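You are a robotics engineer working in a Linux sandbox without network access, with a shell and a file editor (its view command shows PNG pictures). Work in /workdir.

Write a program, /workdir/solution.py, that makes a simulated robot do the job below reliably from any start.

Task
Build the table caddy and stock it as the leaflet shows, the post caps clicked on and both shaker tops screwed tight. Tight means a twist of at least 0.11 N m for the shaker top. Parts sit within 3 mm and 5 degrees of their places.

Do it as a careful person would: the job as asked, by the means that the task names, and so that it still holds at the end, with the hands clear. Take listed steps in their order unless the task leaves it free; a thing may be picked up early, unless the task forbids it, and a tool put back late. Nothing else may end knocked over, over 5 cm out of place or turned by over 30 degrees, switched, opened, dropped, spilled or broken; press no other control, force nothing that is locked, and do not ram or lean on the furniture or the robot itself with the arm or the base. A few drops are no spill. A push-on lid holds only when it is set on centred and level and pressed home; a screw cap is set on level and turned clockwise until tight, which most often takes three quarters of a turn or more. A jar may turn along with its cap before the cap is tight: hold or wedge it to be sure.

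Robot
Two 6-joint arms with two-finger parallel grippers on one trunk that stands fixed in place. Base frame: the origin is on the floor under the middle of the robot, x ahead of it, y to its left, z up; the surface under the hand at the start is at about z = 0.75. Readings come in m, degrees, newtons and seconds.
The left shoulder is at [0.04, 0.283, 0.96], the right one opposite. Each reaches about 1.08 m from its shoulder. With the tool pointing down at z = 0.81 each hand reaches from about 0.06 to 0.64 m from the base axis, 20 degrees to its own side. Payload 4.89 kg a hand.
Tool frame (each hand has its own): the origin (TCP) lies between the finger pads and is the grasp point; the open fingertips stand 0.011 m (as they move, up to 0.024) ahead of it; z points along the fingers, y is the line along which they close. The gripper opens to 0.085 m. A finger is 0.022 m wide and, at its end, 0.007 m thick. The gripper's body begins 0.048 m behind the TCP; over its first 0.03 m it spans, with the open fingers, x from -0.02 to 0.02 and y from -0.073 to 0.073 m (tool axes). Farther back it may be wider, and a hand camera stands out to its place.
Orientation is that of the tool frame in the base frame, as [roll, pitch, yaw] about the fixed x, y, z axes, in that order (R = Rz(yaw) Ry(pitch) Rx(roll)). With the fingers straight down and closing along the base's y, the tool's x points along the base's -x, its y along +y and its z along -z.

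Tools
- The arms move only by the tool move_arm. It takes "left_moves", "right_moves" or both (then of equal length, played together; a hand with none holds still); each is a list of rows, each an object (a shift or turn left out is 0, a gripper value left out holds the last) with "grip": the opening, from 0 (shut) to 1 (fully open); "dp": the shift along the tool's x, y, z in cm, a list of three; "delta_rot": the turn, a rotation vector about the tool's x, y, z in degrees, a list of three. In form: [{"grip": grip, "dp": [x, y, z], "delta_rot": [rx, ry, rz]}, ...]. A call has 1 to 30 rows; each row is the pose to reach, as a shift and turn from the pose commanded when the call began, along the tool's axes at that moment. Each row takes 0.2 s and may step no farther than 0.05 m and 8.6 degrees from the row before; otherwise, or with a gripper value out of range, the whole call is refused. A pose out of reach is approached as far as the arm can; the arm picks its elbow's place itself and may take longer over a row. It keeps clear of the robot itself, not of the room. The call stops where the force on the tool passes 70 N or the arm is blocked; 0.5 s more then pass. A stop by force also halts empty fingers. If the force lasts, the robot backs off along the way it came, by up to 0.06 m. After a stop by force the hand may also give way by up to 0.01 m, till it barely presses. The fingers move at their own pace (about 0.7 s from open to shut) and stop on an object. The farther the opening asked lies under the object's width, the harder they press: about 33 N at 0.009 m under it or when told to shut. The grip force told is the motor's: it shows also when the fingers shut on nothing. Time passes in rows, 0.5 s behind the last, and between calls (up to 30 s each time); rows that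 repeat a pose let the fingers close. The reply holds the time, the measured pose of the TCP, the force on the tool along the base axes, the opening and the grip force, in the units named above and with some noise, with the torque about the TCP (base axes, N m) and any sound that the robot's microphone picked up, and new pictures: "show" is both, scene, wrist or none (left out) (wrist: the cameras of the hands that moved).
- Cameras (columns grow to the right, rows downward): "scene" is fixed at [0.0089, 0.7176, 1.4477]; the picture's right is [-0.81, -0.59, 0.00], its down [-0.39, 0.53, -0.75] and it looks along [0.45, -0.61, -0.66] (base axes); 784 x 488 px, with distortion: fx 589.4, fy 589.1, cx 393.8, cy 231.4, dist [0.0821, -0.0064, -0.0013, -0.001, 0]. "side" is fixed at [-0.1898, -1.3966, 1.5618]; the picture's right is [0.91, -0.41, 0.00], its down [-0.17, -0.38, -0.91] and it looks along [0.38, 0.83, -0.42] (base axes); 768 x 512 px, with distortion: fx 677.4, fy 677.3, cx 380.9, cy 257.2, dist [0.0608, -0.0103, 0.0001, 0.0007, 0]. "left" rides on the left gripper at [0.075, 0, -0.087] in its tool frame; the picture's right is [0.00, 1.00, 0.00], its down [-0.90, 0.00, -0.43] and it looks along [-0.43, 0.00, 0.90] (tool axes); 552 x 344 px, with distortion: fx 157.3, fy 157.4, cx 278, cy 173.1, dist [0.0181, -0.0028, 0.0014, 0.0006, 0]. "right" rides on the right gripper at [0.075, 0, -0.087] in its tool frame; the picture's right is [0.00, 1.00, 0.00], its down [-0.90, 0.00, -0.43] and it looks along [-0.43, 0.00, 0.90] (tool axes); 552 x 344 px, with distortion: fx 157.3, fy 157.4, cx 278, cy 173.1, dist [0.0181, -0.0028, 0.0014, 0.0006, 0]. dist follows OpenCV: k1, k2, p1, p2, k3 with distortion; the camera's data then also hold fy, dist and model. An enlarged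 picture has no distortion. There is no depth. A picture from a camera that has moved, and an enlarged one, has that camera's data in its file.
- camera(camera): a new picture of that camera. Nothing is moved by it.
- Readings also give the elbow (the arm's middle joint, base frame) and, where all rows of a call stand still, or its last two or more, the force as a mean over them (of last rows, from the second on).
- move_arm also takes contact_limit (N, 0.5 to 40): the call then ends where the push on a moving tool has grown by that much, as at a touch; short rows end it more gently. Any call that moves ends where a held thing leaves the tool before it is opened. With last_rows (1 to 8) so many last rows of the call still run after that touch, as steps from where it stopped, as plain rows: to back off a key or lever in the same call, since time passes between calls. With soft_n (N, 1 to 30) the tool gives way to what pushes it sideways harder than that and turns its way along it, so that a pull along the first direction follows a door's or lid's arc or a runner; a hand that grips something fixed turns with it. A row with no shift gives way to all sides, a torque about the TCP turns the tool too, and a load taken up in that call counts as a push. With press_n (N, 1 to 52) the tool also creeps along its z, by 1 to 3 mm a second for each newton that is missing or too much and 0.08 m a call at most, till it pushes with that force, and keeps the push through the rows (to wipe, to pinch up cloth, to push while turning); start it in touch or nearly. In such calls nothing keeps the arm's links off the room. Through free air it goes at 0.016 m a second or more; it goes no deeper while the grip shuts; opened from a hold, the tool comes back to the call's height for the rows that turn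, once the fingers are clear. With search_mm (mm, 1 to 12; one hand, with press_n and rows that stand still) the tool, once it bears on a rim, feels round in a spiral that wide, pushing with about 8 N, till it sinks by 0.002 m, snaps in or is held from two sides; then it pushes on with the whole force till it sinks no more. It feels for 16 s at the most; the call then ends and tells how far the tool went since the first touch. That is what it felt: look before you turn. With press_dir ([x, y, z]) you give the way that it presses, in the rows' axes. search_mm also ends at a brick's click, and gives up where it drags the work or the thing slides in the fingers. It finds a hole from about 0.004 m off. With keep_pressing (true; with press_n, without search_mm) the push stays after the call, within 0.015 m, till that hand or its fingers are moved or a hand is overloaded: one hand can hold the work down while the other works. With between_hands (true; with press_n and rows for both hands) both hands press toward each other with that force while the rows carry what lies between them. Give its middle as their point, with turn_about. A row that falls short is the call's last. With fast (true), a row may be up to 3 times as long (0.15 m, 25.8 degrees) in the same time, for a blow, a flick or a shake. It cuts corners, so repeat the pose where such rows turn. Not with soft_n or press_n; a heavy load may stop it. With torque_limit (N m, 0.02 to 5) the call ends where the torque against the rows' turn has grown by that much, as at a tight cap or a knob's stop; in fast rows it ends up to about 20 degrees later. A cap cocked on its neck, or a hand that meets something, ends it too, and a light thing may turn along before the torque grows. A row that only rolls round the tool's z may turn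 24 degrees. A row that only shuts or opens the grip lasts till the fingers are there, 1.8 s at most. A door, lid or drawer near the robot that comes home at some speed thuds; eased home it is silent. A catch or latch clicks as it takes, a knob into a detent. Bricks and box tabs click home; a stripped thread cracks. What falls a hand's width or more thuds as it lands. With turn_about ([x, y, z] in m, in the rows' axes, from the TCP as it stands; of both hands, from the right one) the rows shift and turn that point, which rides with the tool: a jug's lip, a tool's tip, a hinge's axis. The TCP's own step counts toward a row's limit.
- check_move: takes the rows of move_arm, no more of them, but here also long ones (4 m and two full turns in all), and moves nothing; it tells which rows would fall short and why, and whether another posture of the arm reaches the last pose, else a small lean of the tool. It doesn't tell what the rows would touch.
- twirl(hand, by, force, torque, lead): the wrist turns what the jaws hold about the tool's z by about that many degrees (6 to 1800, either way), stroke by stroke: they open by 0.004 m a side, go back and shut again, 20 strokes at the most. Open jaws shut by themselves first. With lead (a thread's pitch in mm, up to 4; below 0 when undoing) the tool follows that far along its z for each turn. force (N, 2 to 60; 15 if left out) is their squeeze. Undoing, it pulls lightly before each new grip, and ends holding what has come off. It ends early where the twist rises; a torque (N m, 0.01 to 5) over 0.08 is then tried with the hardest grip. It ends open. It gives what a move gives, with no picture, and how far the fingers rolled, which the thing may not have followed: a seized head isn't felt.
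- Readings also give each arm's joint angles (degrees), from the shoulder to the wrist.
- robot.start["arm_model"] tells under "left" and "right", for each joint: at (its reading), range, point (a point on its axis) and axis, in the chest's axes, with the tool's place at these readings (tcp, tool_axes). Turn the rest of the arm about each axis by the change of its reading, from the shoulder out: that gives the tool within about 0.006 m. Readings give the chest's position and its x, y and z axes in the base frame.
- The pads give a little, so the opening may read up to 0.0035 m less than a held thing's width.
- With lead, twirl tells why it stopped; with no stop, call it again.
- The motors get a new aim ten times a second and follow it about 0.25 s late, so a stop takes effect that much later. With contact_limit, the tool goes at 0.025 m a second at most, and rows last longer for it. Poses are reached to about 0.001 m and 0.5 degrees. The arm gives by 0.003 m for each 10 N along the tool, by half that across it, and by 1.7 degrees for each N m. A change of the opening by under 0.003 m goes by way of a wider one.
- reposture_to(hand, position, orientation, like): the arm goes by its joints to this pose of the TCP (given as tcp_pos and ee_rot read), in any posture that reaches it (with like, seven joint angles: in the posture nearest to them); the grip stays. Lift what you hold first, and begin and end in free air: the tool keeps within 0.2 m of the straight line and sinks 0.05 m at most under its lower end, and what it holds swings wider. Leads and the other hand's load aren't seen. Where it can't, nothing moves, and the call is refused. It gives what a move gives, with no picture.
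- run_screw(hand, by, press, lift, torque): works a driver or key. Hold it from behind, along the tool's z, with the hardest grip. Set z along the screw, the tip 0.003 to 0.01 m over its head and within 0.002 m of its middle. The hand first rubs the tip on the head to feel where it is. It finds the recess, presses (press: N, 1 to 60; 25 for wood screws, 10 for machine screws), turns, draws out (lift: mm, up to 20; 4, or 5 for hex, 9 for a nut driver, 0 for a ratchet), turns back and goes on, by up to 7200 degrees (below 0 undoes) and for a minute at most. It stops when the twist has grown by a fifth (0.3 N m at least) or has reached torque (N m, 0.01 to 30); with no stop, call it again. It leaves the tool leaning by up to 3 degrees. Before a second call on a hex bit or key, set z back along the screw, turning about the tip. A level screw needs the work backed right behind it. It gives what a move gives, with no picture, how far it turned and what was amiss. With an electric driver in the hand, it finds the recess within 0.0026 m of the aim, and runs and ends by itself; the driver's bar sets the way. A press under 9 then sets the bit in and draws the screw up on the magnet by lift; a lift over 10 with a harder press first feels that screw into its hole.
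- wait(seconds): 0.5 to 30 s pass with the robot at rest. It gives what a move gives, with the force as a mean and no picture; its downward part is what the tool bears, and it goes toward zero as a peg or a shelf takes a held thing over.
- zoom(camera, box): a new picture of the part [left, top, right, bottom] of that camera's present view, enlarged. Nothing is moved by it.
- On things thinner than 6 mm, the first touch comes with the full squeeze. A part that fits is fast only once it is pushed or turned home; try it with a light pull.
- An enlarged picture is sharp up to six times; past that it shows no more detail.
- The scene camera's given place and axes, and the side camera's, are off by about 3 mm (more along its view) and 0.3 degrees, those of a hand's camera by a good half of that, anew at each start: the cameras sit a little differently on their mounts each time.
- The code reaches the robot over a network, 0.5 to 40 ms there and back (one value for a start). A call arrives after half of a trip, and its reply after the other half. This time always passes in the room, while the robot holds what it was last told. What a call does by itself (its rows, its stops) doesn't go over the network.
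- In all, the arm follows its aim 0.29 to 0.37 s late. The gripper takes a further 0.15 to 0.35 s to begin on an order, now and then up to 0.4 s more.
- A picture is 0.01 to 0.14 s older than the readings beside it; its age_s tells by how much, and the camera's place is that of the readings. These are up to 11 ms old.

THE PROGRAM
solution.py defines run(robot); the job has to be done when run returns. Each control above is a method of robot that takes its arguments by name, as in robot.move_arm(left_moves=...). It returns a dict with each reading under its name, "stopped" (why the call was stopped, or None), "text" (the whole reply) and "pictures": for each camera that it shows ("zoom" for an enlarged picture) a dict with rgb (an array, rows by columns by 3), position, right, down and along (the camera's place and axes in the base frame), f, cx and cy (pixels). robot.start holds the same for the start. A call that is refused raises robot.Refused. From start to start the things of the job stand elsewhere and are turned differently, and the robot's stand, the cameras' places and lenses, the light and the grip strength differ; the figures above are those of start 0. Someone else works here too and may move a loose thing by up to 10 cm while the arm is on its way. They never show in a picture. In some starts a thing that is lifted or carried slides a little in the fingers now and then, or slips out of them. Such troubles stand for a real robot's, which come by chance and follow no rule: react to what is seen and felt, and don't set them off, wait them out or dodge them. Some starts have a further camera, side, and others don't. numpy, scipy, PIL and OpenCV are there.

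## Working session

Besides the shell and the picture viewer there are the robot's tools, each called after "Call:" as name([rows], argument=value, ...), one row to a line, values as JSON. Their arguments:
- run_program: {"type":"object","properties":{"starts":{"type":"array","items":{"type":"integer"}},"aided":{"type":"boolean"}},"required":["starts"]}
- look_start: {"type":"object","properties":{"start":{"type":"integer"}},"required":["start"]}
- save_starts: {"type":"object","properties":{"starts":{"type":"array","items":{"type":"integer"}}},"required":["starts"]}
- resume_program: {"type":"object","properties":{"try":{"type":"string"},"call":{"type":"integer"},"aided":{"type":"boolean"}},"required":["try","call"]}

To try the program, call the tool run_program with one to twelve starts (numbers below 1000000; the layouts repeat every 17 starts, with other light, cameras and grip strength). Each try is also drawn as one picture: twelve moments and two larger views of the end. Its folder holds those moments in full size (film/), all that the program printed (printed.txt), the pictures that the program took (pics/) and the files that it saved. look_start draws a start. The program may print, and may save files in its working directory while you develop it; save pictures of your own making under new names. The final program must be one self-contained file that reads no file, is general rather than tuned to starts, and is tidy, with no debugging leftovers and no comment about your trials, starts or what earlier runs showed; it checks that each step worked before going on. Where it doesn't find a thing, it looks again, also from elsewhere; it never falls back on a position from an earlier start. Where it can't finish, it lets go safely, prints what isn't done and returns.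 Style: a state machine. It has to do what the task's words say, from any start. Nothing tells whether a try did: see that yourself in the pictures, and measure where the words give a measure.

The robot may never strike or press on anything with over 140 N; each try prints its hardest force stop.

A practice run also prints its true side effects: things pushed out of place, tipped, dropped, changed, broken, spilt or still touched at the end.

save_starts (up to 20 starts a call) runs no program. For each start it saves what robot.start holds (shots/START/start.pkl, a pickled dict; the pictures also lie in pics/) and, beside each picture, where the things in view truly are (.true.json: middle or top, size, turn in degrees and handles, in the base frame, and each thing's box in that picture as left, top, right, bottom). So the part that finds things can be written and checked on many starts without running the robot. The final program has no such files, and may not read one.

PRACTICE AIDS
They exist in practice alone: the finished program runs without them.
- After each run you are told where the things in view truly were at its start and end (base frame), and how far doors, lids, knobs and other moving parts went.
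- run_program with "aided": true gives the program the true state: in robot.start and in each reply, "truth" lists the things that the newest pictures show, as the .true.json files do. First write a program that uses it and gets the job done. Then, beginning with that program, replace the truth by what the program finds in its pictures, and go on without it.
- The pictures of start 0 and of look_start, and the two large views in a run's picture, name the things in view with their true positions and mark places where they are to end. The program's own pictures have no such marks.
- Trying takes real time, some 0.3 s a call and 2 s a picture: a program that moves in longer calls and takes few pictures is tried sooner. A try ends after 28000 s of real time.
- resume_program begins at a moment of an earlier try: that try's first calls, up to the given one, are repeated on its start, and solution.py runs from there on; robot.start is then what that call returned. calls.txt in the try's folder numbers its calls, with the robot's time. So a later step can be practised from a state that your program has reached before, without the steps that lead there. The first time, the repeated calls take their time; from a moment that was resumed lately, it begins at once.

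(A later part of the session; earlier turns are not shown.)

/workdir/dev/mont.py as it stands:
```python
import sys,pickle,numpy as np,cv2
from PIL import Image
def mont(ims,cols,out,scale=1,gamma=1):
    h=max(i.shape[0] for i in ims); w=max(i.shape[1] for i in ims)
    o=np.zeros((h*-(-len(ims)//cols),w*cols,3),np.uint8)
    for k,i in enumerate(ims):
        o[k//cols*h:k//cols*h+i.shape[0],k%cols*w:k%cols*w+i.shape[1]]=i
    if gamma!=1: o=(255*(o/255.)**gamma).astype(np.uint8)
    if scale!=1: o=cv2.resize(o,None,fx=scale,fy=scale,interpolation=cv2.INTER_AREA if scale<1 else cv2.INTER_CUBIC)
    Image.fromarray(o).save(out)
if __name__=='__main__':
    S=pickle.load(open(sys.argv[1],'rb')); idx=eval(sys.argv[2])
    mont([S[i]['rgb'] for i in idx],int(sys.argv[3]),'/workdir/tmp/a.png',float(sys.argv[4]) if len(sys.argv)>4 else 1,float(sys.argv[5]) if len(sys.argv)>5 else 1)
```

Call:
run_program(starts=[18,19,20,21,22,23,24,25,26,27,28,29], aided=true)

```text
start 18: the program ran to its end; ended at 105 s after 89 calls; force stops 0; side effects: none; picture: runs/014_start18/film.png
truly, at the start (base frame, m): caddy base middle [0.389, -0.007, 0.791], turned 13.0 degrees; handle board middle [0.426, 0.42, 0.833], turned 8.0 degrees; long board middle [0.432, 0.38, 0.785], turned 8.0 degrees; end board middle [0.377, 0.285, 0.785], turned 8.0 degrees; cross divider middle [0.383, 0.243, 0.785], turned 8.0 degrees; long board middle [0.438, 0.338, 0.785], turned 8.0 degrees; end board middle [0.512, 0.305, 0.785], turned 8.0 degrees; cross divider middle [0.518, 0.262, 0.785], turned 8.0 degrees; salt pot middle [0.409, 0.165, 0.789], turned 55.0 degrees; pepper pot middle [0.385, -0.339, 0.797], turned 8.0 degrees; chilli pot middle [0.375,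 -0.147, 0.797], turned 77.0 degrees; toothpick pot middle [0.475, -0.322, 0.798], turned 77.0 degrees; sugar sachet carton middle [0.453, -0.195, 0.792], turned -90.0 degrees; cream napkin wad middle [0.525, -0.195, 0.81], turned -90.0 degrees; post cap middle [0.266, -0.134, 0.757], turned -67.0 degrees; post cap middle [0.27, -0.365, 0.757], turned 45.0 degrees
truly, at the end (base frame, m): caddy base middle [0.389, -0.007, 0.791], turned 13.0 degrees; handle board middle [0.426, 0.42, 0.833], turned 8.0 degrees; long board middle [0.432, 0.38, 0.785], turned 8.0 degrees; end board middle [0.377, 0.285, 0.785], turned 8.0 degrees; cross divider middle [0.383, 0.243, 0.785], turned 8.0 degrees; long board middle [0.438, 0.338, 0.785], turned 8.0 degrees; end board middle [0.512, 0.305, 0.785], turned 8.0 degrees; cross divider middle [0.518, 0.262, 0.785], turned 8.0 degrees; salt pot middle [0.409, 0.165, 0.789], turned 55.0 degrees; pepper pot middle [0.385, -0.339, 0.797], turned 8.0 degrees; chilli pot middle [0.375, -0.147, 0.797], turned 77.0 degrees; toothpick pot middle [0.475, -0.322, 0.798], turned 77.0 degrees; sugar sachet carton middle [0.453, -0.195, 0.792], turned -90.0 degrees; cream napkin wad middle [0.525, -0.195, 0.81], turned -90.0 degrees; post cap middle [0.266, -0.134, 0.757], turned -67.0 degrees; post cap middle [0.27, -0.365, 0.757], turned 45.0 degrees
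 t 104.9 (427.5 551.0 1131.4) yaw 179.90 tilt 179.72 F [ 0.2 -0.2  0.1] M [-0.02 -0.01  0.05] w 0.0852 None

start 19: the program ran to its end; ended at 106 s after 87 calls; force stops 0; side effects: none; picture: runs/014_start19/film.png
truly, at the start (base frame, m): caddy base middle [0.592, 0.181, 0.791], turned -94.0 degrees; handle board middle [0.532, 0.548, 0.833], turned -1.0 degrees; long board middle [0.531, 0.508, 0.785], turned -1.0 degrees; end board middle [0.462, 0.423, 0.785], turned -1.0 degrees; cross divider middle [0.462, 0.38, 0.785], turned -1.0 degrees; long board middle [0.531, 0.465, 0.785], turned -1.0 degrees; end board middle [0.598, 0.421, 0.785], turned -1.0 degrees; cross divider middle [0.597, 0.378, 0.785], turned -1.0 degrees; salt pot middle [0.407, -0.29, 0.789], turned 46.0 degrees; pepper pot middle [0.41, 0.061, 0.793], turned 28.0 degrees; chilli pot middle [0.427, -0.049, 0.797], turned -176.0 degrees; toothpick pot middle [0.687, -0.082, 0.79], turned -94.0 degrees; sugar sachet carton middle [0.598, -0.212, 0.792], turned -167.0 degrees; cream napkin wad middle [0.619, -0.041, 0.81], turned -92.0 degrees; post cap middle [0.465, 0.292, 0.757], turned -55.0 degrees; post cap middle [0.462, 0.135, 0.757], turned -152.0 degrees
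truly, at the end (base frame, m): caddy base middle [0.592, 0.181, 0.791], turned -94.0 degrees; handle board middle [0.532, 0.548, 0.833], turned -1.0 degrees; long board middle [0.531, 0.508, 0.785], turned -1.0 degrees; end board middle [0.462, 0.423, 0.785], turned -1.0 degrees; cross divider middle [0.462, 0.38, 0.785], turned -1.0 degrees; long board middle [0.531, 0.465, 0.785], turned -1.0 degrees; end board middle [0.598, 0.421, 0.785], turned -1.0 degrees; cross divider middle [0.597, 0.378, 0.785], turned -1.0 degrees; salt pot middle [0.407, -0.29, 0.789], turned 46.0 degrees; pepper pot middle [0.41, 0.061, 0.793], turned 28.0 degrees; chilli pot middle [0.427, -0.049, 0.797], turned -176.0 degrees; toothpick pot middle [0.687, -0.082, 0.79], turned -94.0 degrees; sugar sachet carton middle [0.598, -0.212, 0.792], turned -167.0 degrees; cream napkin wad middle [0.619, -0.041, 0.81], turned -92.0 degrees; post cap middle [0.465, 0.292, 0.757], turned -55.0 degrees; post cap middle [0.462, 0.135, 0.757], turned -152.0 degrees
slack right (667.0 311.0 963.0) yaw 180.00 tilt 180.00 -18.0
 t 106.1 (424.8 550.0 1131.0) yaw 179.90 tilt 179.78 F [ 0.  -0.9  0.1] M [-0.01 -0.04  0.  ] w 0.085 None

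start 20: the program ran to its end; ended at 104 s after 87 calls; force stops 0; side effects: none; picture: runs/014_start20/film.png
truly, at the start (base frame, m): caddy base middle [0.489, 0.096, 0.791], turned -90.0 degrees; handle board middle [0.48, 0.447, 0.833], turned -2.0 degrees; long board middle [0.478, 0.407, 0.785], turned -2.0 degrees; end board middle [0.408, 0.323, 0.785], turned -2.0 degrees; cross divider middle [0.407, 0.28, 0.785], turned -2.0 degrees; long board middle [0.477, 0.364, 0.785], turned -2.0 degrees; end board middle [0.544, 0.319, 0.785], turned -2.0 degrees; cross divider middle [0.543, 0.276, 0.785], turned -2.0 degrees; salt pot middle [0.347, 0.019, 0.789], turned -89.0 degrees; pepper pot middle [0.346, -0.234, 0.797], turned -8.0 degrees; chilli pot middle [0.439, -0.363, 0.793], turned 119.0 degrees; toothpick pot middle [0.559, -0.287, 0.798], turned 100.0 degrees; sugar sachet carton middle [0.459, -0.094, 0.792], turned 159.0 degrees; cream napkin wad middle [0.575, -0.145, 0.81], turned -90.0 degrees; post cap middle [0.318, -0.164, 0.757], turned -158.0 degrees; post cap middle [0.381, 0.077, 0.757], turned -81.0 degrees
truly, at the end (base frame, m): caddy base middle [0.489, 0.096, 0.791], turned -90.0 degrees; handle board middle [0.48, 0.447, 0.833], turned -2.0 degrees; long board middle [0.478, 0.407, 0.785], turned -2.0 degrees; end board middle [0.408, 0.323, 0.785], turned -2.0 degrees; cross divider middle [0.407, 0.28, 0.785], turned -2.0 degrees; long board middle [0.477, 0.364, 0.785], turned -2.0 degrees; end board middle [0.544, 0.319, 0.785], turned -2.0 degrees; cross divider middle [0.543, 0.276, 0.785], turned -2.0 degrees; salt pot middle [0.347, 0.019, 0.789], turned -89.0 degrees; pepper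 pot middle [0.346, -0.234, 0.797], turned -8.0 degrees; chilli pot middle [0.439, -0.363, 0.793], turned 119.0 degrees; toothpick pot middle [0.559, -0.287, 0.798], turned 100.0 degrees; sugar sachet carton middle [0.459, -0.094, 0.792], turned 159.0 degrees; cream napkin wad middle [0.575, -0.145, 0.81], turned -90.0 degrees; post cap middle [0.318, -0.164, 0.757], turned -158.0 degrees; post cap middle [0.381, 0.077, 0.757], turned -81.0 degrees
slack right (564.0 226.0 963.0) yaw 180.00 tilt 180.00 -18.0
 t 103.8 (425.5 549.2 1133.0) yaw -180.00 tilt 179.90 F [ 0.1  0.1 -0.1] M [ 0.01  0.01 -0.03] w 0.0852 None

start 21: the program ran to its end; ended at 108 s after 87 calls; force stops 0; side effects: none; picture: runs/014_start21/film.png
truly, at the start (base frame, m): caddy base middle [0.613, 0.084, 0.791], turned 90.0 degrees; handle board middle [0.52, 0.448, 0.833], turned 0.0 degrees; long board middle [0.52, 0.408, 0.785], turned 0.0 degrees; end board middle [0.452, 0.322, 0.785], turned 0.0 degrees; cross divider middle [0.452, 0.279, 0.785], turned 0.0 degrees; long board middle [0.52, 0.365, 0.785], turned 0.0 degrees; end board middle [0.588, 0.322, 0.785], turned 0.0 degrees; cross divider middle [0.588, 0.279, 0.785], turned 0.0 degrees; salt pot middle [0.461, -0.035, 0.789], turned 73.0 degrees; pepper pot middle [0.523, -0.175, 0.797], turned 144.0 degrees; chilli pot middle [0.64, -0.258, 0.797], turned -146.0 degrees; toothpick pot middle [0.415, -0.42, 0.79], turned -155.0 degrees; sugar sachet carton middle [0.435, 0.073, 0.784], turned 14.0 degrees; cream napkin wad middle [0.625, -0.145, 0.81], turned -90.0 degrees; post cap middle [0.455, 0.186, 0.757], turned 159.0 degrees; post cap middle [0.386, -0.008, 0.757], turned -24.0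 degrees
truly, at the end (base frame, m): caddy base middle [0.613, 0.084, 0.791], turned 90.0 degrees; handle board middle [0.52, 0.448, 0.833], turned 0.0 degrees; long board middle [0.52, 0.408, 0.785], turned 0.0 degrees; end board middle [0.452, 0.322, 0.785], turned 0.0 degrees; cross divider middle [0.452, 0.279, 0.785], turned 0.0 degrees; long board middle [0.52, 0.365, 0.785], turned 0.0 degrees; end board middle [0.588, 0.322, 0.785], turned 0.0 degrees; cross divider middle [0.588, 0.279, 0.785], turned 0.0 degrees; salt pot middle [0.461, -0.035, 0.789], turned 73.0 degrees; pepper pot middle [0.523, -0.175, 0.797], turned 144.0 degrees; chilli pot middle [0.64, -0.258, 0.797], turned -146.0 degrees; toothpick pot middle [0.415, -0.42, 0.79], turned -155.0 degrees; sugar sachet carton middle [0.435, 0.073, 0.784], turned 14.0 degrees; cream napkin wad middle [0.625, -0.145, 0.81], turned -90.0 degrees; post cap middle [0.455, 0.186, 0.757], turned 159.0 degrees; post cap middle [0.386, -0.008, 0.757], turned -24.0 degrees
slack right (688.0 214.0 963.0) yaw 180.00 tilt 180.00 -18.0
 t 108.5 (425.7 548.5 1133.3) yaw 179.90 tilt 179.90 F [0.4 0.  0. ] M [-0.01  0.03 -0.02] w 0.085 None

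start 22: the program ran to its end; ended at 103 s after 87 calls; force stops 0; side effects: none; picture: runs/014_start22/film.png
truly, at the start (base frame, m): caddy base middle [0.533, 0.118, 0.791], turned 15.0 degrees; handle board middle [0.556, 0.443, 0.833], turned -6.0 degrees; long board middle [0.552, 0.403, 0.785], turned -6.0 degrees; end board middle [0.475, 0.325, 0.785], turned -6.0 degrees; cross divider middle [0.47, 0.282, 0.785], turned -6.0 degrees; long board middle [0.547, 0.36, 0.785], turned -6.0 degrees; end board middle [0.61, 0.31, 0.785], turned -6.0 degrees; cross divider middle [0.606, 0.267, 0.785], turned -6.0 degrees; salt pot middle [0.559, -0.397, 0.789], turned 49.0 degrees; pepper pot middle [0.401, -0.415, 0.789], turned 136.0 degrees; chilli pot middle [0.559, -0.255, 0.797], turned -23.0 degrees; toothpick pot middle [0.6, -0.321, 0.798], turned 74.0 degrees; sugar sachet carton middle [0.552, -0.099, 0.792], turned 113.0 degrees; cream napkin wad middle [0.625, -0.145, 0.81], turned -90.0 degrees; post cap middle [0.383, -0.148, 0.763], turned 71.0 degrees; post cap middle [0.48, -0.033, 0.757], turned 175.0 degrees
truly, at the end (base frame, m): caddy base middle [0.533, 0.118, 0.791], turned 15.0 degrees; handle board middle [0.556, 0.443, 0.833], turned -6.0 degrees; long board middle [0.552, 0.403, 0.785], turned -6.0 degrees; end board middle [0.475, 0.325, 0.785], turned -6.0 degrees; cross divider middle [0.47, 0.282, 0.785], turned -6.0 degrees; long board middle [0.547, 0.36, 0.785], turned -6.0 degrees; end board middle [0.61, 0.31, 0.785], turned -6.0 degrees; cross divider middle [0.606, 0.267, 0.785], turned -6.0 degrees; salt pot middle [0.559, -0.397, 0.789], turned 49.0 degrees; pepper pot middle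 [0.401, -0.415, 0.789], turned 136.0 degrees; chilli pot middle [0.559, -0.255, 0.797], turned -23.0 degrees; toothpick pot middle [0.6, -0.321, 0.798], turned 74.0 degrees; sugar sachet carton middle [0.552, -0.099, 0.792], turned 113.0 degrees; cream napkin wad middle [0.625, -0.145, 0.81], turned -90.0 degrees; post cap middle [0.383, -0.148, 0.763], turned 71.0 degrees; post cap middle [0.48, -0.033, 0.757], turned 175.0 degrees
slack right (608.0 248.0 963.0) yaw 180.00 tilt 180.00 -18.0
 t 102.6 (425.0 549.8 1132.1) yaw 180.00 tilt 179.90 F [-0.1 -0.1 -0.2] M [ 0.03 -0.01  0.01] w 0.0853 None

start 23: the program ran to its end; ended at 104 s after 87 calls; force stops 0; side effects: none; picture: runs/014_start23/film.png
truly, at the start (base frame, m): caddy base middle [0.486, 0.137, 0.791], turned -41.0 degrees; handle board middle [0.497, 0.481, 0.833], turned 1.0 degrees; long board middle [0.498, 0.441, 0.785], turned 1.0 degrees; end board middle [0.431, 0.354, 0.785], turned 1.0 degrees; cross divider middle [0.431, 0.311, 0.785], turned 1.0 degrees; long board middle [0.498, 0.398, 0.785], turned 1.0 degrees; end board middle [0.567, 0.356, 0.785], turned 1.0 degrees; cross divider middle [0.567, 0.313, 0.785], turned 1.0 degrees; salt pot middle [0.471, -0.376, 0.789], turned 157.0 degrees; pepper pot middle [0.502, -0.326, 0.792], turned -88.0 degrees; chilli pot middle [0.503, -0.23, 0.797], turned -90.0 degrees; toothpick pot middle [0.575, -0.23, 0.798], turned -90.0 degrees; sugar sachet carton middle [0.501, -0.125, 0.792], turned 113.0 degrees; cream napkin wad middle [0.575, -0.095, 0.81], turned -90.0 degrees; post cap middle [0.602, -0.329, 0.757], turned 90.0 degrees; post cap middle [0.401, -0.065, 0.765], turned 84.0 degrees
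truly, at the end (base frame, m): caddy base middle [0.486, 0.137, 0.791], turned -41.0 degrees; handle board middle [0.497, 0.481, 0.833], turned 1.0 degrees; long board middle [0.498, 0.441, 0.785], turned 1.0 degrees; end board middle [0.431, 0.354, 0.785], turned 1.0 degrees; cross divider middle [0.431, 0.311, 0.785], turned 1.0 degrees; long board middle [0.498, 0.398, 0.785], turned 1.0 degrees; end board middle [0.567, 0.356, 0.785], turned 1.0 degrees; cross divider middle [0.567, 0.313, 0.785], turned 1.0 degrees; salt pot middle [0.471, -0.376, 0.789], turned 157.0 degrees; pepper pot middle [0.502, -0.326, 0.792], turned -88.0 degrees; chilli pot middle [0.503, -0.23, 0.797], turned -90.0 degrees; toothpick pot middle [0.575, -0.23, 0.798], turned -90.0 degrees; sugar sachet carton middle [0.501, -0.125, 0.792], turned 113.0 degrees; cream napkin wad middle [0.575, -0.095, 0.81], turned -90.0 degrees; post cap middle [0.602, -0.329, 0.757], turned 90.0 degrees; post cap middle [0.401, -0.065, 0.765], turned 84.0 degrees
slack right (561.0 267.0 963.0) yaw 180.00 tilt 180.00 -18.0
 t 103.8 (422.9 549.4 1133.7) yaw -179.90 tilt 180.00 F [ 0.2  0.3 -0.3] M [-0.02  0.01 -0.02] w 0.0849 None

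start 24: the program ran to its end; ended at 104 s after 87 calls; force stops 0; side effects: none; picture: runs/014_start24/film.png
truly, at the start (base frame, m): caddy base middle [0.522, 0.089, 0.791], turned 4.0 degrees; handle board middle [0.51, 0.414, 0.833], turned 10.0 degrees; long board middle [0.517, 0.374, 0.785], turned 10.0 degrees; end board middle [0.464, 0.278, 0.785], turned 10.0 degrees; cross divider middle [0.472, 0.235, 0.785], turned 10.0 degrees; long board middle [0.524, 0.332, 0.785], turned 10.0 degrees; end board middle [0.599, 0.301, 0.785], turned 10.0 degrees; cross divider middle [0.606, 0.258, 0.785], turned 10.0 degrees; salt pot middle [0.567, -0.203, 0.797], turned -2.0 degrees; pepper pot middle [0.441, -0.164, 0.797], turned 72.0 degrees; chilli pot middle [0.419, -0.493, 0.789], turned -73.0 degrees; toothpick pot middle [0.604, -0.375, 0.798], turned 5.0 degrees; sugar sachet carton middle [0.511, -0.082, 0.784], turned -170.0 degrees; cream napkin wad middle [0.625, -0.195, 0.81], turned -90.0 degrees; post cap middle [0.429, -0.096, 0.757], turned -90.0 degrees; post cap middle [0.642, -0.029, 0.757], turned 123.0 degrees
truly, at the end (base frame, m): caddy base middle [0.522, 0.089, 0.791], turned 4.0 degrees; handle board middle [0.51, 0.414, 0.833], turned 10.0 degrees; long board middle [0.517, 0.374, 0.785], turned 10.0 degrees; end board middle [0.464, 0.278, 0.785], turned 10.0 degrees; cross divider middle [0.472, 0.235, 0.785], turned 10.0 degrees; long board middle [0.524, 0.332, 0.785], turned 10.0 degrees; end board middle [0.599, 0.301, 0.785], turned 10.0 degrees; cross divider middle [0.606, 0.258, 0.785], turned 10.0 degrees; salt pot middle [0.567, -0.203, 0.797], turned -2.0 degrees; pepper pot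 middle [0.441, -0.164, 0.797], turned 72.0 degrees; chilli pot middle [0.419, -0.493, 0.789], turned -73.0 degrees; toothpick pot middle [0.604, -0.375, 0.798], turned 5.0 degrees; sugar sachet carton middle [0.511, -0.082, 0.784], turned -170.0 degrees; cream napkin wad middle [0.625, -0.195, 0.81], turned -90.0 degrees; post cap middle [0.429, -0.096, 0.757], turned -90.0 degrees; post cap middle [0.642, -0.029, 0.757], turned 123.0 degrees
slack right (597.0 219.0 963.0) yaw 180.00 tilt 180.00 -18.0
 t 103.8 (426.1 549.0 1134.2) yaw 180.00 tilt 179.86 F [ 0.3  0.2 -1.1] M [-0.03  0.02 -0.03] w 0.0852 None

start 25: the program ran to its end; ended at 108 s after 87 calls; force stops 0; side effects: none; picture: runs/014_start25/film.png
truly, at the start (base frame, m): caddy base middle [0.515, 0.185, 0.791], turned -90.0 degrees; handle board middle [0.458, 0.548, 0.833], turned 9.0 degrees; long board middle [0.465, 0.508, 0.785], turned 9.0 degrees; end board middle [0.412, 0.412, 0.785], turned 9.0 degrees; cross divider middle [0.419, 0.37, 0.785], turned 9.0 degrees; long board middle [0.472, 0.466, 0.785], turned 9.0 degrees; end board middle [0.546, 0.435, 0.785], turned 9.0 degrees; cross divider middle [0.553, 0.392, 0.785], turned 9.0 degrees; salt pot middle [0.625, 0.205, 0.789], turned -175.0 degrees; pepper pot middle [0.519, -0.324, 0.789], turned 52.0 degrees; chilli pot middle [0.528, -0.213, 0.797], turned 88.0 degrees; toothpick pot middle [0.333, -0.016, 0.798], turned 51.0 degrees; sugar sachet carton middle [0.434, -0.016, 0.792], turned 13.0 degrees; cream napkin wad middle [0.566, -0.037, 0.81], turned -87.0 degrees; post cap middle [0.362, 0.134, 0.757], turned -35.0 degrees; post cap middle [0.648, -0.096, 0.757], turned -121.0 degrees
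truly, at the end (base frame, m): caddy base middle [0.515, 0.185, 0.791], turned -90.0 degrees; handle board middle [0.458, 0.548, 0.833], turned 9.0 degrees; long board middle [0.465, 0.508, 0.785], turned 9.0 degrees; end board middle [0.412, 0.412, 0.785], turned 9.0 degrees; cross divider middle [0.419, 0.37, 0.785], turned 9.0 degrees; long board middle [0.472, 0.466, 0.785], turned 9.0 degrees; end board middle [0.546, 0.435, 0.785], turned 9.0 degrees; cross divider middle [0.553, 0.392, 0.785], turned 9.0 degrees; salt pot middle [0.625, 0.205, 0.789], turned -175.0 degrees; pepper pot middle [0.519, -0.324, 0.789], turned 52.0 degrees; chilli pot middle [0.528, -0.213, 0.797], turned 88.0 degrees; toothpick pot middle [0.333, -0.016, 0.798], turned 51.0 degrees; sugar sachet carton middle [0.434, -0.016, 0.792], turned 13.0 degrees; cream napkin wad middle [0.566, -0.037, 0.81], turned -87.0 degrees; post cap middle [0.362, 0.134, 0.757], turned -35.0 degrees; post cap middle [0.648, -0.096, 0.757], turned -121.0 degrees
slack right (590.0 315.0 963.0) yaw 180.00 tilt 180.00 -18.0
 t 108.4 (426.2 549.8 1133.2) yaw 180.00 tilt 180.00 F [-0.3 -1.  -0.3] M [ 0.    0.02 -0.03] w 0.0849 None

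start 26: the program ran to its end; ended at 102 s after 87 calls; force stops 0; side effects: none; picture: runs/014_start26/film.png
truly, at the start (base frame, m): caddy base middle [0.444, 0.125, 0.791], turned -89.0 degrees; handle board middle [0.447, 0.488, 0.833], turned 5.0 degrees; long board middle [0.45, 0.447, 0.785], turned 5.0 degrees; end board middle [0.389, 0.356, 0.785], turned 5.0 degrees; cross divider middle [0.393, 0.313, 0.785], turned 5.0 degrees; long board middle [0.454, 0.405, 0.785], turned 5.0 degrees; end board middle [0.525, 0.367, 0.785], turned 5.0 degrees; cross divider middle [0.528, 0.324, 0.785], turned 5.0 degrees; salt pot middle [0.529, -0.332, 0.789], turned 43.0 degrees; pepper pot middle [0.45, -0.335, 0.789], turned 125.0 degrees; chilli pot middle [0.478, -0.208, 0.797], turned -166.0 degrees; toothpick pot middle [0.369, -0.072, 0.798], turned -66.0 degrees; sugar sachet carton middle [0.453, -0.095, 0.792], turned -90.0 degrees; cream napkin wad middle [0.525, -0.095, 0.81], turned -90.0 degrees; post cap middle [0.353, -0.224, 0.765], turned -4.0 degrees; post cap middle [0.278, -0.303, 0.757], turned 28.0 degrees
truly, at the end (base frame, m): caddy base middle [0.444, 0.125, 0.791], turned -89.0 degrees; handle board middle [0.447, 0.488, 0.833], turned 5.0 degrees; long board middle [0.45, 0.447, 0.785], turned 5.0 degrees; end board middle [0.389, 0.356, 0.785], turned 5.0 degrees; cross divider middle [0.393, 0.313, 0.785], turned 5.0 degrees; long board middle [0.454, 0.405, 0.785], turned 5.0 degrees; end board middle [0.525, 0.367, 0.785], turned 5.0 degrees; cross divider middle [0.528, 0.324, 0.785], turned 5.0 degrees; salt pot middle [0.529, -0.332, 0.789], turned 43.0 degrees; pepper pot middle [0.45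, -0.335, 0.789], turned 125.0 degrees; chilli pot middle [0.478, -0.208, 0.797], turned -166.0 degrees; toothpick pot middle [0.369, -0.072, 0.798], turned -66.0 degrees; sugar sachet carton middle [0.453, -0.095, 0.792], turned -90.0 degrees; cream napkin wad middle [0.525, -0.095, 0.81], turned -90.0 degrees; post cap middle [0.353, -0.224, 0.765], turned -4.0 degrees; post cap middle [0.278, -0.303, 0.757], turned 28.0 degrees
slack right (519.0 255.0 963.0) yaw 180.00 tilt 180.00 -18.0
 t 102.0 (425.9 549.0 1133.6) yaw 179.90 tilt 179.78 F [0.  0.5 0.6] M [-0.02 -0.01  0.03] w 0.0853 None

start 27: the program ran to its end; ended at 112 s after 89 calls; force stops 0; side effects: none; picture: runs/014_start27/film.png
truly, at the start (base frame, m): caddy base middle [0.513, -0.011, 0.791], turned 58.0 degrees; handle board middle [0.535, 0.361, 0.833], turned -1.0 degrees; long board middle [0.534, 0.32, 0.785], turned -1.0 degrees; end board middle [0.464, 0.236, 0.785], turned -1.0 degrees; cross divider middle [0.463, 0.193, 0.785], turned -1.0 degrees; long board middle [0.533, 0.277, 0.785], turned -1.0 degrees; end board middle [0.6, 0.233, 0.785], turned -1.0 degrees; cross divider middle [0.599, 0.19, 0.785], turned -1.0 degrees; salt pot middle [0.623, -0.339, 0.797], turned 170.0 degrees; pepper pot middle [0.401, -0.216, 0.797], turned -117.0 degrees; chilli pot middle [0.632, -0.474, 0.789], turned -89.0 degrees; toothpick pot middle [0.546, -0.341, 0.798], turned -138.0 degrees; sugar sachet carton middle [0.51, -0.435, 0.792], turned -2.0 degrees; cream napkin wad middle [0.625, -0.245, 0.81], turned -90.0 degrees; post cap middle [0.365, -0.31, 0.757], turned 106.0 degrees; post cap middle [0.563, -0.243, 0.765], turned -149.0 degrees
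truly, at the end (base frame, m): caddy base middle [0.513, -0.011, 0.791], turned 58.0 degrees; handle board middle [0.535, 0.361, 0.833], turned -1.0 degrees; long board middle [0.534, 0.32, 0.785], turned -1.0 degrees; end board middle [0.464, 0.236, 0.785], turned -1.0 degrees; cross divider middle [0.463, 0.193, 0.785], turned -1.0 degrees; long board middle [0.533, 0.277, 0.785], turned -1.0 degrees; end board middle [0.6, 0.233, 0.785], turned -1.0 degrees; cross divider middle [0.599, 0.19, 0.785], turned -1.0 degrees; salt pot middle [0.623, -0.339, 0.797], turned 170.0 degrees; pepper pot middle [0.401, -0.216, 0.797], turned -117.0 degrees; chilli pot middle [0.632, -0.474, 0.789], turned -89.0 degrees; toothpick pot middle [0.546, -0.341, 0.798], turned -138.0 degrees; sugar sachet carton middle [0.51, -0.435, 0.792], turned -2.0 degrees; cream napkin wad middle [0.625, -0.245, 0.81], turned -90.0 degrees; post cap middle [0.365, -0.31, 0.757], turned 106.0 degrees; post cap middle [0.563, -0.243, 0.765], turned -149.0 degrees
 t 112.3 (426.5 549.5 1130.9) yaw 179.80 tilt 179.86 F [-0.1  0.3  0.3] M [0.01 0.01 0.  ] w 0.0854 None

start 28: the program ran to its end; ended at 107 s after 87 calls; force stops 0; side effects: none; picture: runs/014_start28/film.png
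truly, at the start (base frame, m): caddy base middle [0.55, 0.148, 0.791], turned -91.0 degrees; handle board middle [0.519, 0.52, 0.833], turned 7.0 degrees; long board middle [0.524, 0.48, 0.785], turned 7.0 degrees; end board middle [0.467, 0.386, 0.785], turned 7.0 degrees; cross divider middle [0.472, 0.344, 0.785], turned 7.0 degrees; long board middle [0.529, 0.437, 0.785], turned 7.0 degrees; end board middle [0.602, 0.403, 0.785], turned 7.0 degrees; cross divider middle [0.607, 0.36, 0.785], turned 7.0 degrees; salt pot middle [0.514, -0.014, 0.794], turned 1.0 degrees; pepper pot middle [0.413, -0.127, 0.797], turned -14.0 degrees; chilli pot middle [0.437, -0.058, 0.797], turned -152.0 degrees; toothpick pot middle [0.611, -0.274, 0.798], turned -173.0 degrees; sugar sachet carton middle [0.54, -0.141, 0.792], turned -84.0 degrees; cream napkin wad middle [0.625, -0.095, 0.81], turned -90.0 degrees; post cap middle [0.693, 0.092, 0.757], turned 69.0 degrees; post cap middle [0.709, -0.102, 0.757], turned 80.0 degrees
truly, at the end (base frame, m): caddy base middle [0.55, 0.148, 0.791], turned -91.0 degrees; handle board middle [0.519, 0.52, 0.833], turned 7.0 degrees; long board middle [0.524, 0.48, 0.785], turned 7.0 degrees; end board middle [0.467, 0.386, 0.785], turned 7.0 degrees; cross divider middle [0.472, 0.344, 0.785], turned 7.0 degrees; long board middle [0.529, 0.437, 0.785], turned 7.0 degrees; end board middle [0.602, 0.403, 0.785], turned 7.0 degrees; cross divider middle [0.607, 0.36, 0.785], turned 7.0 degrees; salt pot middle [0.514, -0.014, 0.794], turned 1.0 degrees; pepper pot middle [0.413, -0.127, 0.797], turned -14.0 degrees; chilli pot middle [0.437, -0.058, 0.797], turned -152.0 degrees; toothpick pot middle [0.611, -0.274, 0.798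], turned -173.0 degrees; sugar sachet carton middle [0.54, -0.141, 0.792], turned -84.0 degrees; cream napkin wad middle [0.625, -0.095, 0.81], turned -90.0 degrees; post cap middle [0.693, 0.092, 0.757], turned 69.0 degrees; post cap middle [0.709, -0.102, 0.757], turned 80.0 degrees
slack right (625.0 278.0 963.0) yaw 180.00 tilt 180.00 -18.0
 t 107.4 (426.6 550.2 1132.9) yaw 179.70 tilt 179.86 F [-0.8 -0.2  0.1] M [ 0.01 -0.02  0.  ] w 0.0853 None

start 29: the program ran to its end; ended at 107 s after 87 calls; force stops 0; side effects: none; picture: runs/014_start29/film.png
truly, at the start (base frame, m): caddy base middle [0.531, 0.104, 0.791], turned 0.0 degrees; handle board middle [0.549, 0.4, 0.833], turned -9.0 degrees; long board middle [0.542, 0.36, 0.785], turned -9.0 degrees; end board middle [0.462, 0.286, 0.785], turned -9.0 degrees; cross divider middle [0.455, 0.243, 0.785], turned -9.0 degrees; long board middle [0.536, 0.318, 0.785], turned -9.0 degrees; end board middle [0.596, 0.265, 0.785], turned -9.0 degrees; cross divider middle [0.59, 0.222, 0.785], turned -9.0 degrees; salt pot middle [0.484, -0.01, 0.789], turned 93.0 degrees; pepper pot middle [0.471, -0.179, 0.797], turned 150.0 degrees; chilli pot middle [0.44, -0.078, 0.789], turned 139.0 degrees; toothpick pot middle [0.547, -0.297, 0.798], turned -47.0 degrees; sugar sachet carton middle [0.545, -0.164, 0.792], turned 80.0 degrees; cream napkin wad middle [0.625, -0.195, 0.81], turned -90.0 degrees; post cap middle [0.384, -0.14, 0.763], turned -131.0 degrees; post cap middle [0.405, -0.246, 0.765], turned -77.0 degrees
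truly, at the end (base frame, m): caddy base middle [0.531, 0.104, 0.791], turned 0.0 degrees; handle board middle [0.549, 0.4, 0.833], turned -9.0 degrees; long board middle [0.542, 0.36, 0.785], turned -9.0 degrees; end board middle [0.462, 0.286, 0.785], turned -9.0 degrees; cross divider middle [0.455, 0.243, 0.785], turned -9.0 degrees; long board middle [0.536, 0.318, 0.785], turned -9.0 degrees; end board middle [0.596, 0.265, 0.785], turned -9.0 degrees; cross divider middle [0.59, 0.222, 0.785], turned -9.0 degrees; salt pot middle [0.484, -0.01, 0.789], turned 93.0 degrees; pepper pot middle [0.471, -0.179, 0.797], turned 150.0 degrees; chilli pot middle [0.44, -0.078, 0.789], turned 139.0 degrees; toothpick pot middle [0.547, -0.297, 0.798], turned -47.0 degrees; sugar sachet carton middle [0.545, -0.164, 0.792], turned 80.0 degrees; cream napkin wad middle [0.625, -0.195, 0.81], turned -90.0 degrees; post cap middle [0.384, -0.14, 0.763], turned -131.0 degrees; post cap middle [0.405, -0.246, 0.765], turned -77.0 degrees
slack right (606.0 234.0 963.0) yaw 180.00 tilt 180.00 -18.0
 t 107.0 (425.6 551.0 1131.6) yaw -180.00 tilt 179.86 F [-0.3  0.5 -0.4] M [ 0.    0.   -0.02] w 0.0854 None
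```

Call:
run_program(starts=[30,31,32,33], aided=true)

```text
start 30: the program ran to its end; ended at 103 s after 87 calls; force stops 0; side effects: none; picture: runs/015_start30/film.png
truly, at the start (base frame, m): caddy base middle [0.633, 0.112, 0.791], turned -100.0 degrees; handle board middle [0.568, 0.479, 0.833], turned 6.0 degrees; long board middle [0.572, 0.439, 0.785], turned 6.0 degrees; end board middle [0.513, 0.346, 0.785], turned 6.0 degrees; cross divider middle [0.518, 0.303, 0.785], turned 6.0 degrees; long board middle [0.577, 0.396, 0.785], turned 6.0 degrees; end board middle [0.649, 0.36, 0.785], turned 6.0 degrees; cross divider middle [0.653, 0.317, 0.785], turned 6.0 degrees; salt pot middle [0.463, 0.108, 0.789], turned -17.0 degrees; pepper pot middle [0.539, -0.202, 0.797], turned -147.0 degrees; chilli pot middle [0.697, -0.363, 0.793], turned 25.0 degrees; toothpick pot middle [0.518, -0.412, 0.79], turned -34.0 degrees; sugar sachet carton middle [0.603, -0.145, 0.792], turned -90.0 degrees; cream napkin wad middle [0.675, -0.145, 0.81], turned -90.0 degrees; post cap middle [0.433, 0.179, 0.757], turned 41.0 degrees; post cap middle [0.499, -0.265, 0.765], turned -107.0 degrees
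truly, at the end (base frame, m): caddy base middle [0.633, 0.112, 0.791], turned -100.0 degrees; handle board middle [0.568, 0.479, 0.833], turned 6.0 degrees; long board middle [0.572, 0.439, 0.785], turned 6.0 degrees; end board middle [0.513, 0.346, 0.785], turned 6.0 degrees; cross divider middle [0.518, 0.303, 0.785], turned 6.0 degrees; long board middle [0.577, 0.396, 0.785], turned 6.0 degrees; end board middle [0.649, 0.36, 0.785], turned 6.0 degrees; cross divider middle [0.653, 0.317, 0.785], turned 6.0 degrees; salt pot middle [0.463, 0.108, 0.789], turned -17.0 degrees; pepper pot middle [0.539, -0.202, 0.797], turned -147.0 degrees; chilli pot middle [0.697, -0.363, 0.793], turned 25.0 degrees; toothpick pot middle [0.518, -0.412, 0.79], turned -34.0 degrees; sugar sachet carton middle [0.603, -0.145, 0.792], turned -90.0 degrees; cream napkin wad middle [0.675, -0.145, 0.81], turned -90.0 degrees; post cap middle [0.433, 0.179, 0.757], turned 41.0 degrees; post cap middle [0.499, -0.265, 0.765], turned -107.0 degrees
slack right (708.0 242.0 963.0) yaw 180.00 tilt 180.00 -18.0
 t 102.8 (425.1 549.9 1132.2) yaw 179.90 tilt 179.90 F [ 0.4 -0.2  1.2] M [0.02 0.   0.02] w 0.0853 None

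start 31: the program ran to its end; ended at 106 s after 87 calls; force stops 0; side effects: none; picture: runs/015_start31/film.png
truly, at the start (base frame, m): caddy base middle [0.627, 0.131, 0.791], turned -97.0 degrees; handle board middle [0.556, 0.514, 0.833], turned 14.0 degrees; long board middle [0.566, 0.475, 0.785], turned 14.0 degrees; end board middle [0.521, 0.375, 0.785], turned 14.0 degrees; cross divider middle [0.531, 0.333, 0.785], turned 14.0 degrees; long board middle [0.576, 0.433, 0.785], turned 14.0 degrees; end board middle [0.653, 0.408, 0.785], turned 14.0 degrees; cross divider middle [0.663, 0.366, 0.785], turned 14.0 degrees; salt pot middle [0.434, 0.015, 0.789], turned 100.0 degrees; pepper pot middle [0.448, -0.136, 0.797], turned -90.0 degrees; chilli pot middle [0.549, -0.24, 0.797], turned -10.0 degrees; toothpick pot middle [0.512, -0.044, 0.798], turned -84.0 degrees; sugar sachet carton middle [0.641, -0.365, 0.77], turned 9.0 degrees; cream napkin wad middle [0.675, -0.095, 0.81], turned -90.0 degrees; post cap middle [0.587, -0.168, 0.765], turned -40.0 degrees; post cap middle [0.505, 0.097, 0.757], turned -122.0 degrees
truly, at the end (base frame, m): caddy base middle [0.627, 0.131, 0.791], turned -97.0 degrees; handle board middle [0.556, 0.514, 0.833], turned 14.0 degrees; long board middle [0.566, 0.475, 0.785], turned 14.0 degrees; end board middle [0.521, 0.375, 0.785], turned 14.0 degrees; cross divider middle [0.531, 0.333, 0.785], turned 14.0 degrees; long board middle [0.576, 0.433, 0.785], turned 14.0 degrees; end board middle [0.653, 0.408, 0.785], turned 14.0 degrees; cross divider middle [0.663, 0.366, 0.785], turned 14.0 degrees; salt pot middle [0.434, 0.015, 0.789], turned 100.0 degrees; pepper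 pot middle [0.448, -0.136, 0.797], turned -90.0 degrees; chilli pot middle [0.549, -0.24, 0.797], turned -10.0 degrees; toothpick pot middle [0.512, -0.044, 0.798], turned -84.0 degrees; sugar sachet carton middle [0.641, -0.365, 0.77], turned 9.0 degrees; cream napkin wad middle [0.675, -0.095, 0.81], turned -90.0 degrees; post cap middle [0.587, -0.168, 0.765], turned -40.0 degrees; post cap middle [0.505, 0.097, 0.757], turned -122.0 degrees
slack right (702.0 261.0 963.0) yaw 180.00 tilt 180.00 -18.0
 t 105.6 (424.2 548.6 1132.3) yaw 179.80 tilt 179.78 F [ 0.  -0.3  0.4] M [0.   0.02 0.02] w 0.0852 None

start 32: the program ran to its end; ended at 104 s after 87 calls; force stops 0; side effects: none; picture: runs/015_start32/film.png
truly, at the start (base frame, m): caddy base middle [0.535, 0.085, 0.791], turned -94.0 degrees; handle board middle [0.553, 0.45, 0.833], turned -1.0 degrees; long board middle [0.552, 0.41, 0.785], turned -1.0 degrees; end board middle [0.483, 0.325, 0.785], turned -1.0 degrees; cross divider middle [0.482, 0.282, 0.785], turned -1.0 degrees; long board middle [0.552, 0.367, 0.785], turned -1.0 degrees; end board middle [0.619, 0.323, 0.785], turned -1.0 degrees; cross divider middle [0.618, 0.28, 0.785], turned -1.0 degrees; salt pot middle [0.665, 0.177, 0.789], turned -65.0 degrees; pepper pot middle [0.485, -0.213, 0.797], turned 83.0 degrees; chilli pot middle [0.466, -0.124, 0.797], turned -170.0 degrees; toothpick pot middle [0.476, -0.387, 0.79], turned 106.0 degrees; sugar sachet carton middle [0.407, -0.318, 0.792], turned -84.0 degrees; cream napkin wad middle [0.625, -0.145, 0.81], turned -90.0 degrees; post cap middle [0.635, -0.272, 0.765], turned -77.0 degrees; post cap middle [0.395, -0.092, 0.765], turned -104.0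 degrees
truly, at the end (base frame, m): caddy base middle [0.535, 0.085, 0.791], turned -94.0 degrees; handle board middle [0.553, 0.45, 0.833], turned -1.0 degrees; long board middle [0.552, 0.41, 0.785], turned -1.0 degrees; end board middle [0.483, 0.325, 0.785], turned -1.0 degrees; cross divider middle [0.482, 0.282, 0.785], turned -1.0 degrees; long board middle [0.552, 0.367, 0.785], turned -1.0 degrees; end board middle [0.619, 0.323, 0.785], turned -1.0 degrees; cross divider middle [0.618, 0.28, 0.785], turned -1.0 degrees; salt pot middle [0.665, 0.177, 0.789], turned -65.0 degrees; pepper pot middle [0.485, -0.213, 0.797], turned 83.0 degrees; chilli pot middle [0.466, -0.124, 0.797], turned -170.0 degrees; toothpick pot middle [0.476, -0.387, 0.79], turned 106.0 degrees; sugar sachet carton middle [0.407, -0.318, 0.792], turned -84.0 degrees; cream napkin wad middle [0.625, -0.145, 0.81], turned -90.0 degrees; post cap middle [0.635, -0.272, 0.765], turned -77.0 degrees; post cap middle [0.395, -0.092, 0.765], turned -104.0 degrees
slack right (610.0 215.0 963.0) yaw 180.00 tilt 180.00 -18.0
 t 104.1 (425.3 550.9 1132.0) yaw 179.90 tilt 179.80 F [ 0.3  0.2 -0.4] M [ 0.   -0.01  0.04] w 0.0849 None

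start 33: the program ran to its end; ended at 105 s after 87 calls; force stops 0; side effects: none; picture: runs/015_start33/film.png
truly, at the start (base frame, m): caddy base middle [0.467, 0.135, 0.791], turned 92.0 degrees; handle board middle [0.455, 0.489, 0.833], turned -8.0 degrees; long board middle [0.449, 0.449, 0.785], turned -8.0 degrees; end board middle [0.37, 0.373, 0.785], turned -8.0 degrees; cross divider middle [0.364, 0.33, 0.785], turned -8.0 degrees; long board middle [0.443, 0.406, 0.785], turned -8.0 degrees; end board middle [0.505, 0.354, 0.785], turned -8.0 degrees; cross divider middle [0.499, 0.312, 0.785], turned -8.0 degrees; salt pot middle [0.399, -0.16, 0.797], turned -21.0 degrees; pepper pot middle [0.342, 0.037, 0.789], turned 94.0 degrees; chilli pot middle [0.513, -0.196, 0.797], turned 81.0 degrees; toothpick pot middle [0.566, -0.302, 0.794], turned -106.0 degrees; sugar sachet carton middle [0.313, 0.166, 0.784], turned 111.0 degrees; cream napkin wad middle [0.516, -0.099, 0.81], turned -92.0 degrees; post cap middle [0.574, 0.008, 0.757], turned 67.0 degrees; post cap middle [0.279, 0.015, 0.757], turned -161.0 degrees
truly, at the end (base frame, m): caddy base middle [0.467, 0.135, 0.791], turned 92.0 degrees; handle board middle [0.455, 0.489, 0.833], turned -8.0 degrees; long board middle [0.449, 0.449, 0.785], turned -8.0 degrees; end board middle [0.37, 0.373, 0.785], turned -8.0 degrees; cross divider middle [0.364, 0.33, 0.785], turned -8.0 degrees; long board middle [0.443, 0.406, 0.785], turned -8.0 degrees; end board middle [0.505, 0.354, 0.785], turned -8.0 degrees; cross divider middle [0.499, 0.312, 0.785], turned -8.0 degrees; salt pot middle [0.399, -0.16, 0.797], turned -21.0 degrees; pepper pot middle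 [0.342, 0.037, 0.789], turned 94.0 degrees; chilli pot middle [0.513, -0.196, 0.797], turned 81.0 degrees; toothpick pot middle [0.566, -0.302, 0.794], turned -106.0 degrees; sugar sachet carton middle [0.313, 0.166, 0.784], turned 111.0 degrees; cream napkin wad middle [0.516, -0.099, 0.81], turned -92.0 degrees; post cap middle [0.574, 0.008, 0.757], turned 67.0 degrees; post cap middle [0.279, 0.015, 0.757], turned -161.0 degrees
slack right (542.0 265.0 963.0) yaw 180.00 tilt 180.00 -18.0
 t 105.4 (425.5 550.1 1133.0) yaw -179.90 tilt 179.72 F [-0.1 -0.2  0.7] M [-0.01 -0.04 -0.04] w 0.0853 None
```

```bash
cd /workdir; cat >> dev/dv.py <<'EOF'
import glob
DATA={int(d.split('start')[-1]):d for d in sorted(glob.glob('/workdir/runs/01[345]_start*'))}
def load(s):
    S=pickle.load(open(DATA[s]+'/shots.pkl','rb')); truth=pickle.load(open(DATA[s]+'/truth.pkl','rb')); return S,truth
EOF
cat > tmp/t1.py <<'EOF'
import sys; sys.path.insert(0,'/workdir/dev')
from dv import *
ims=[]
for s in sorted(DATA):
    S,t=load(s); ims.append(np.rot90(S[10]['rgb'],-1)[40:470])
mont(ims,6,'tmp/a.png',0.8)
EOF
python3 tmp/t1.py
```

```text
(no output)
```

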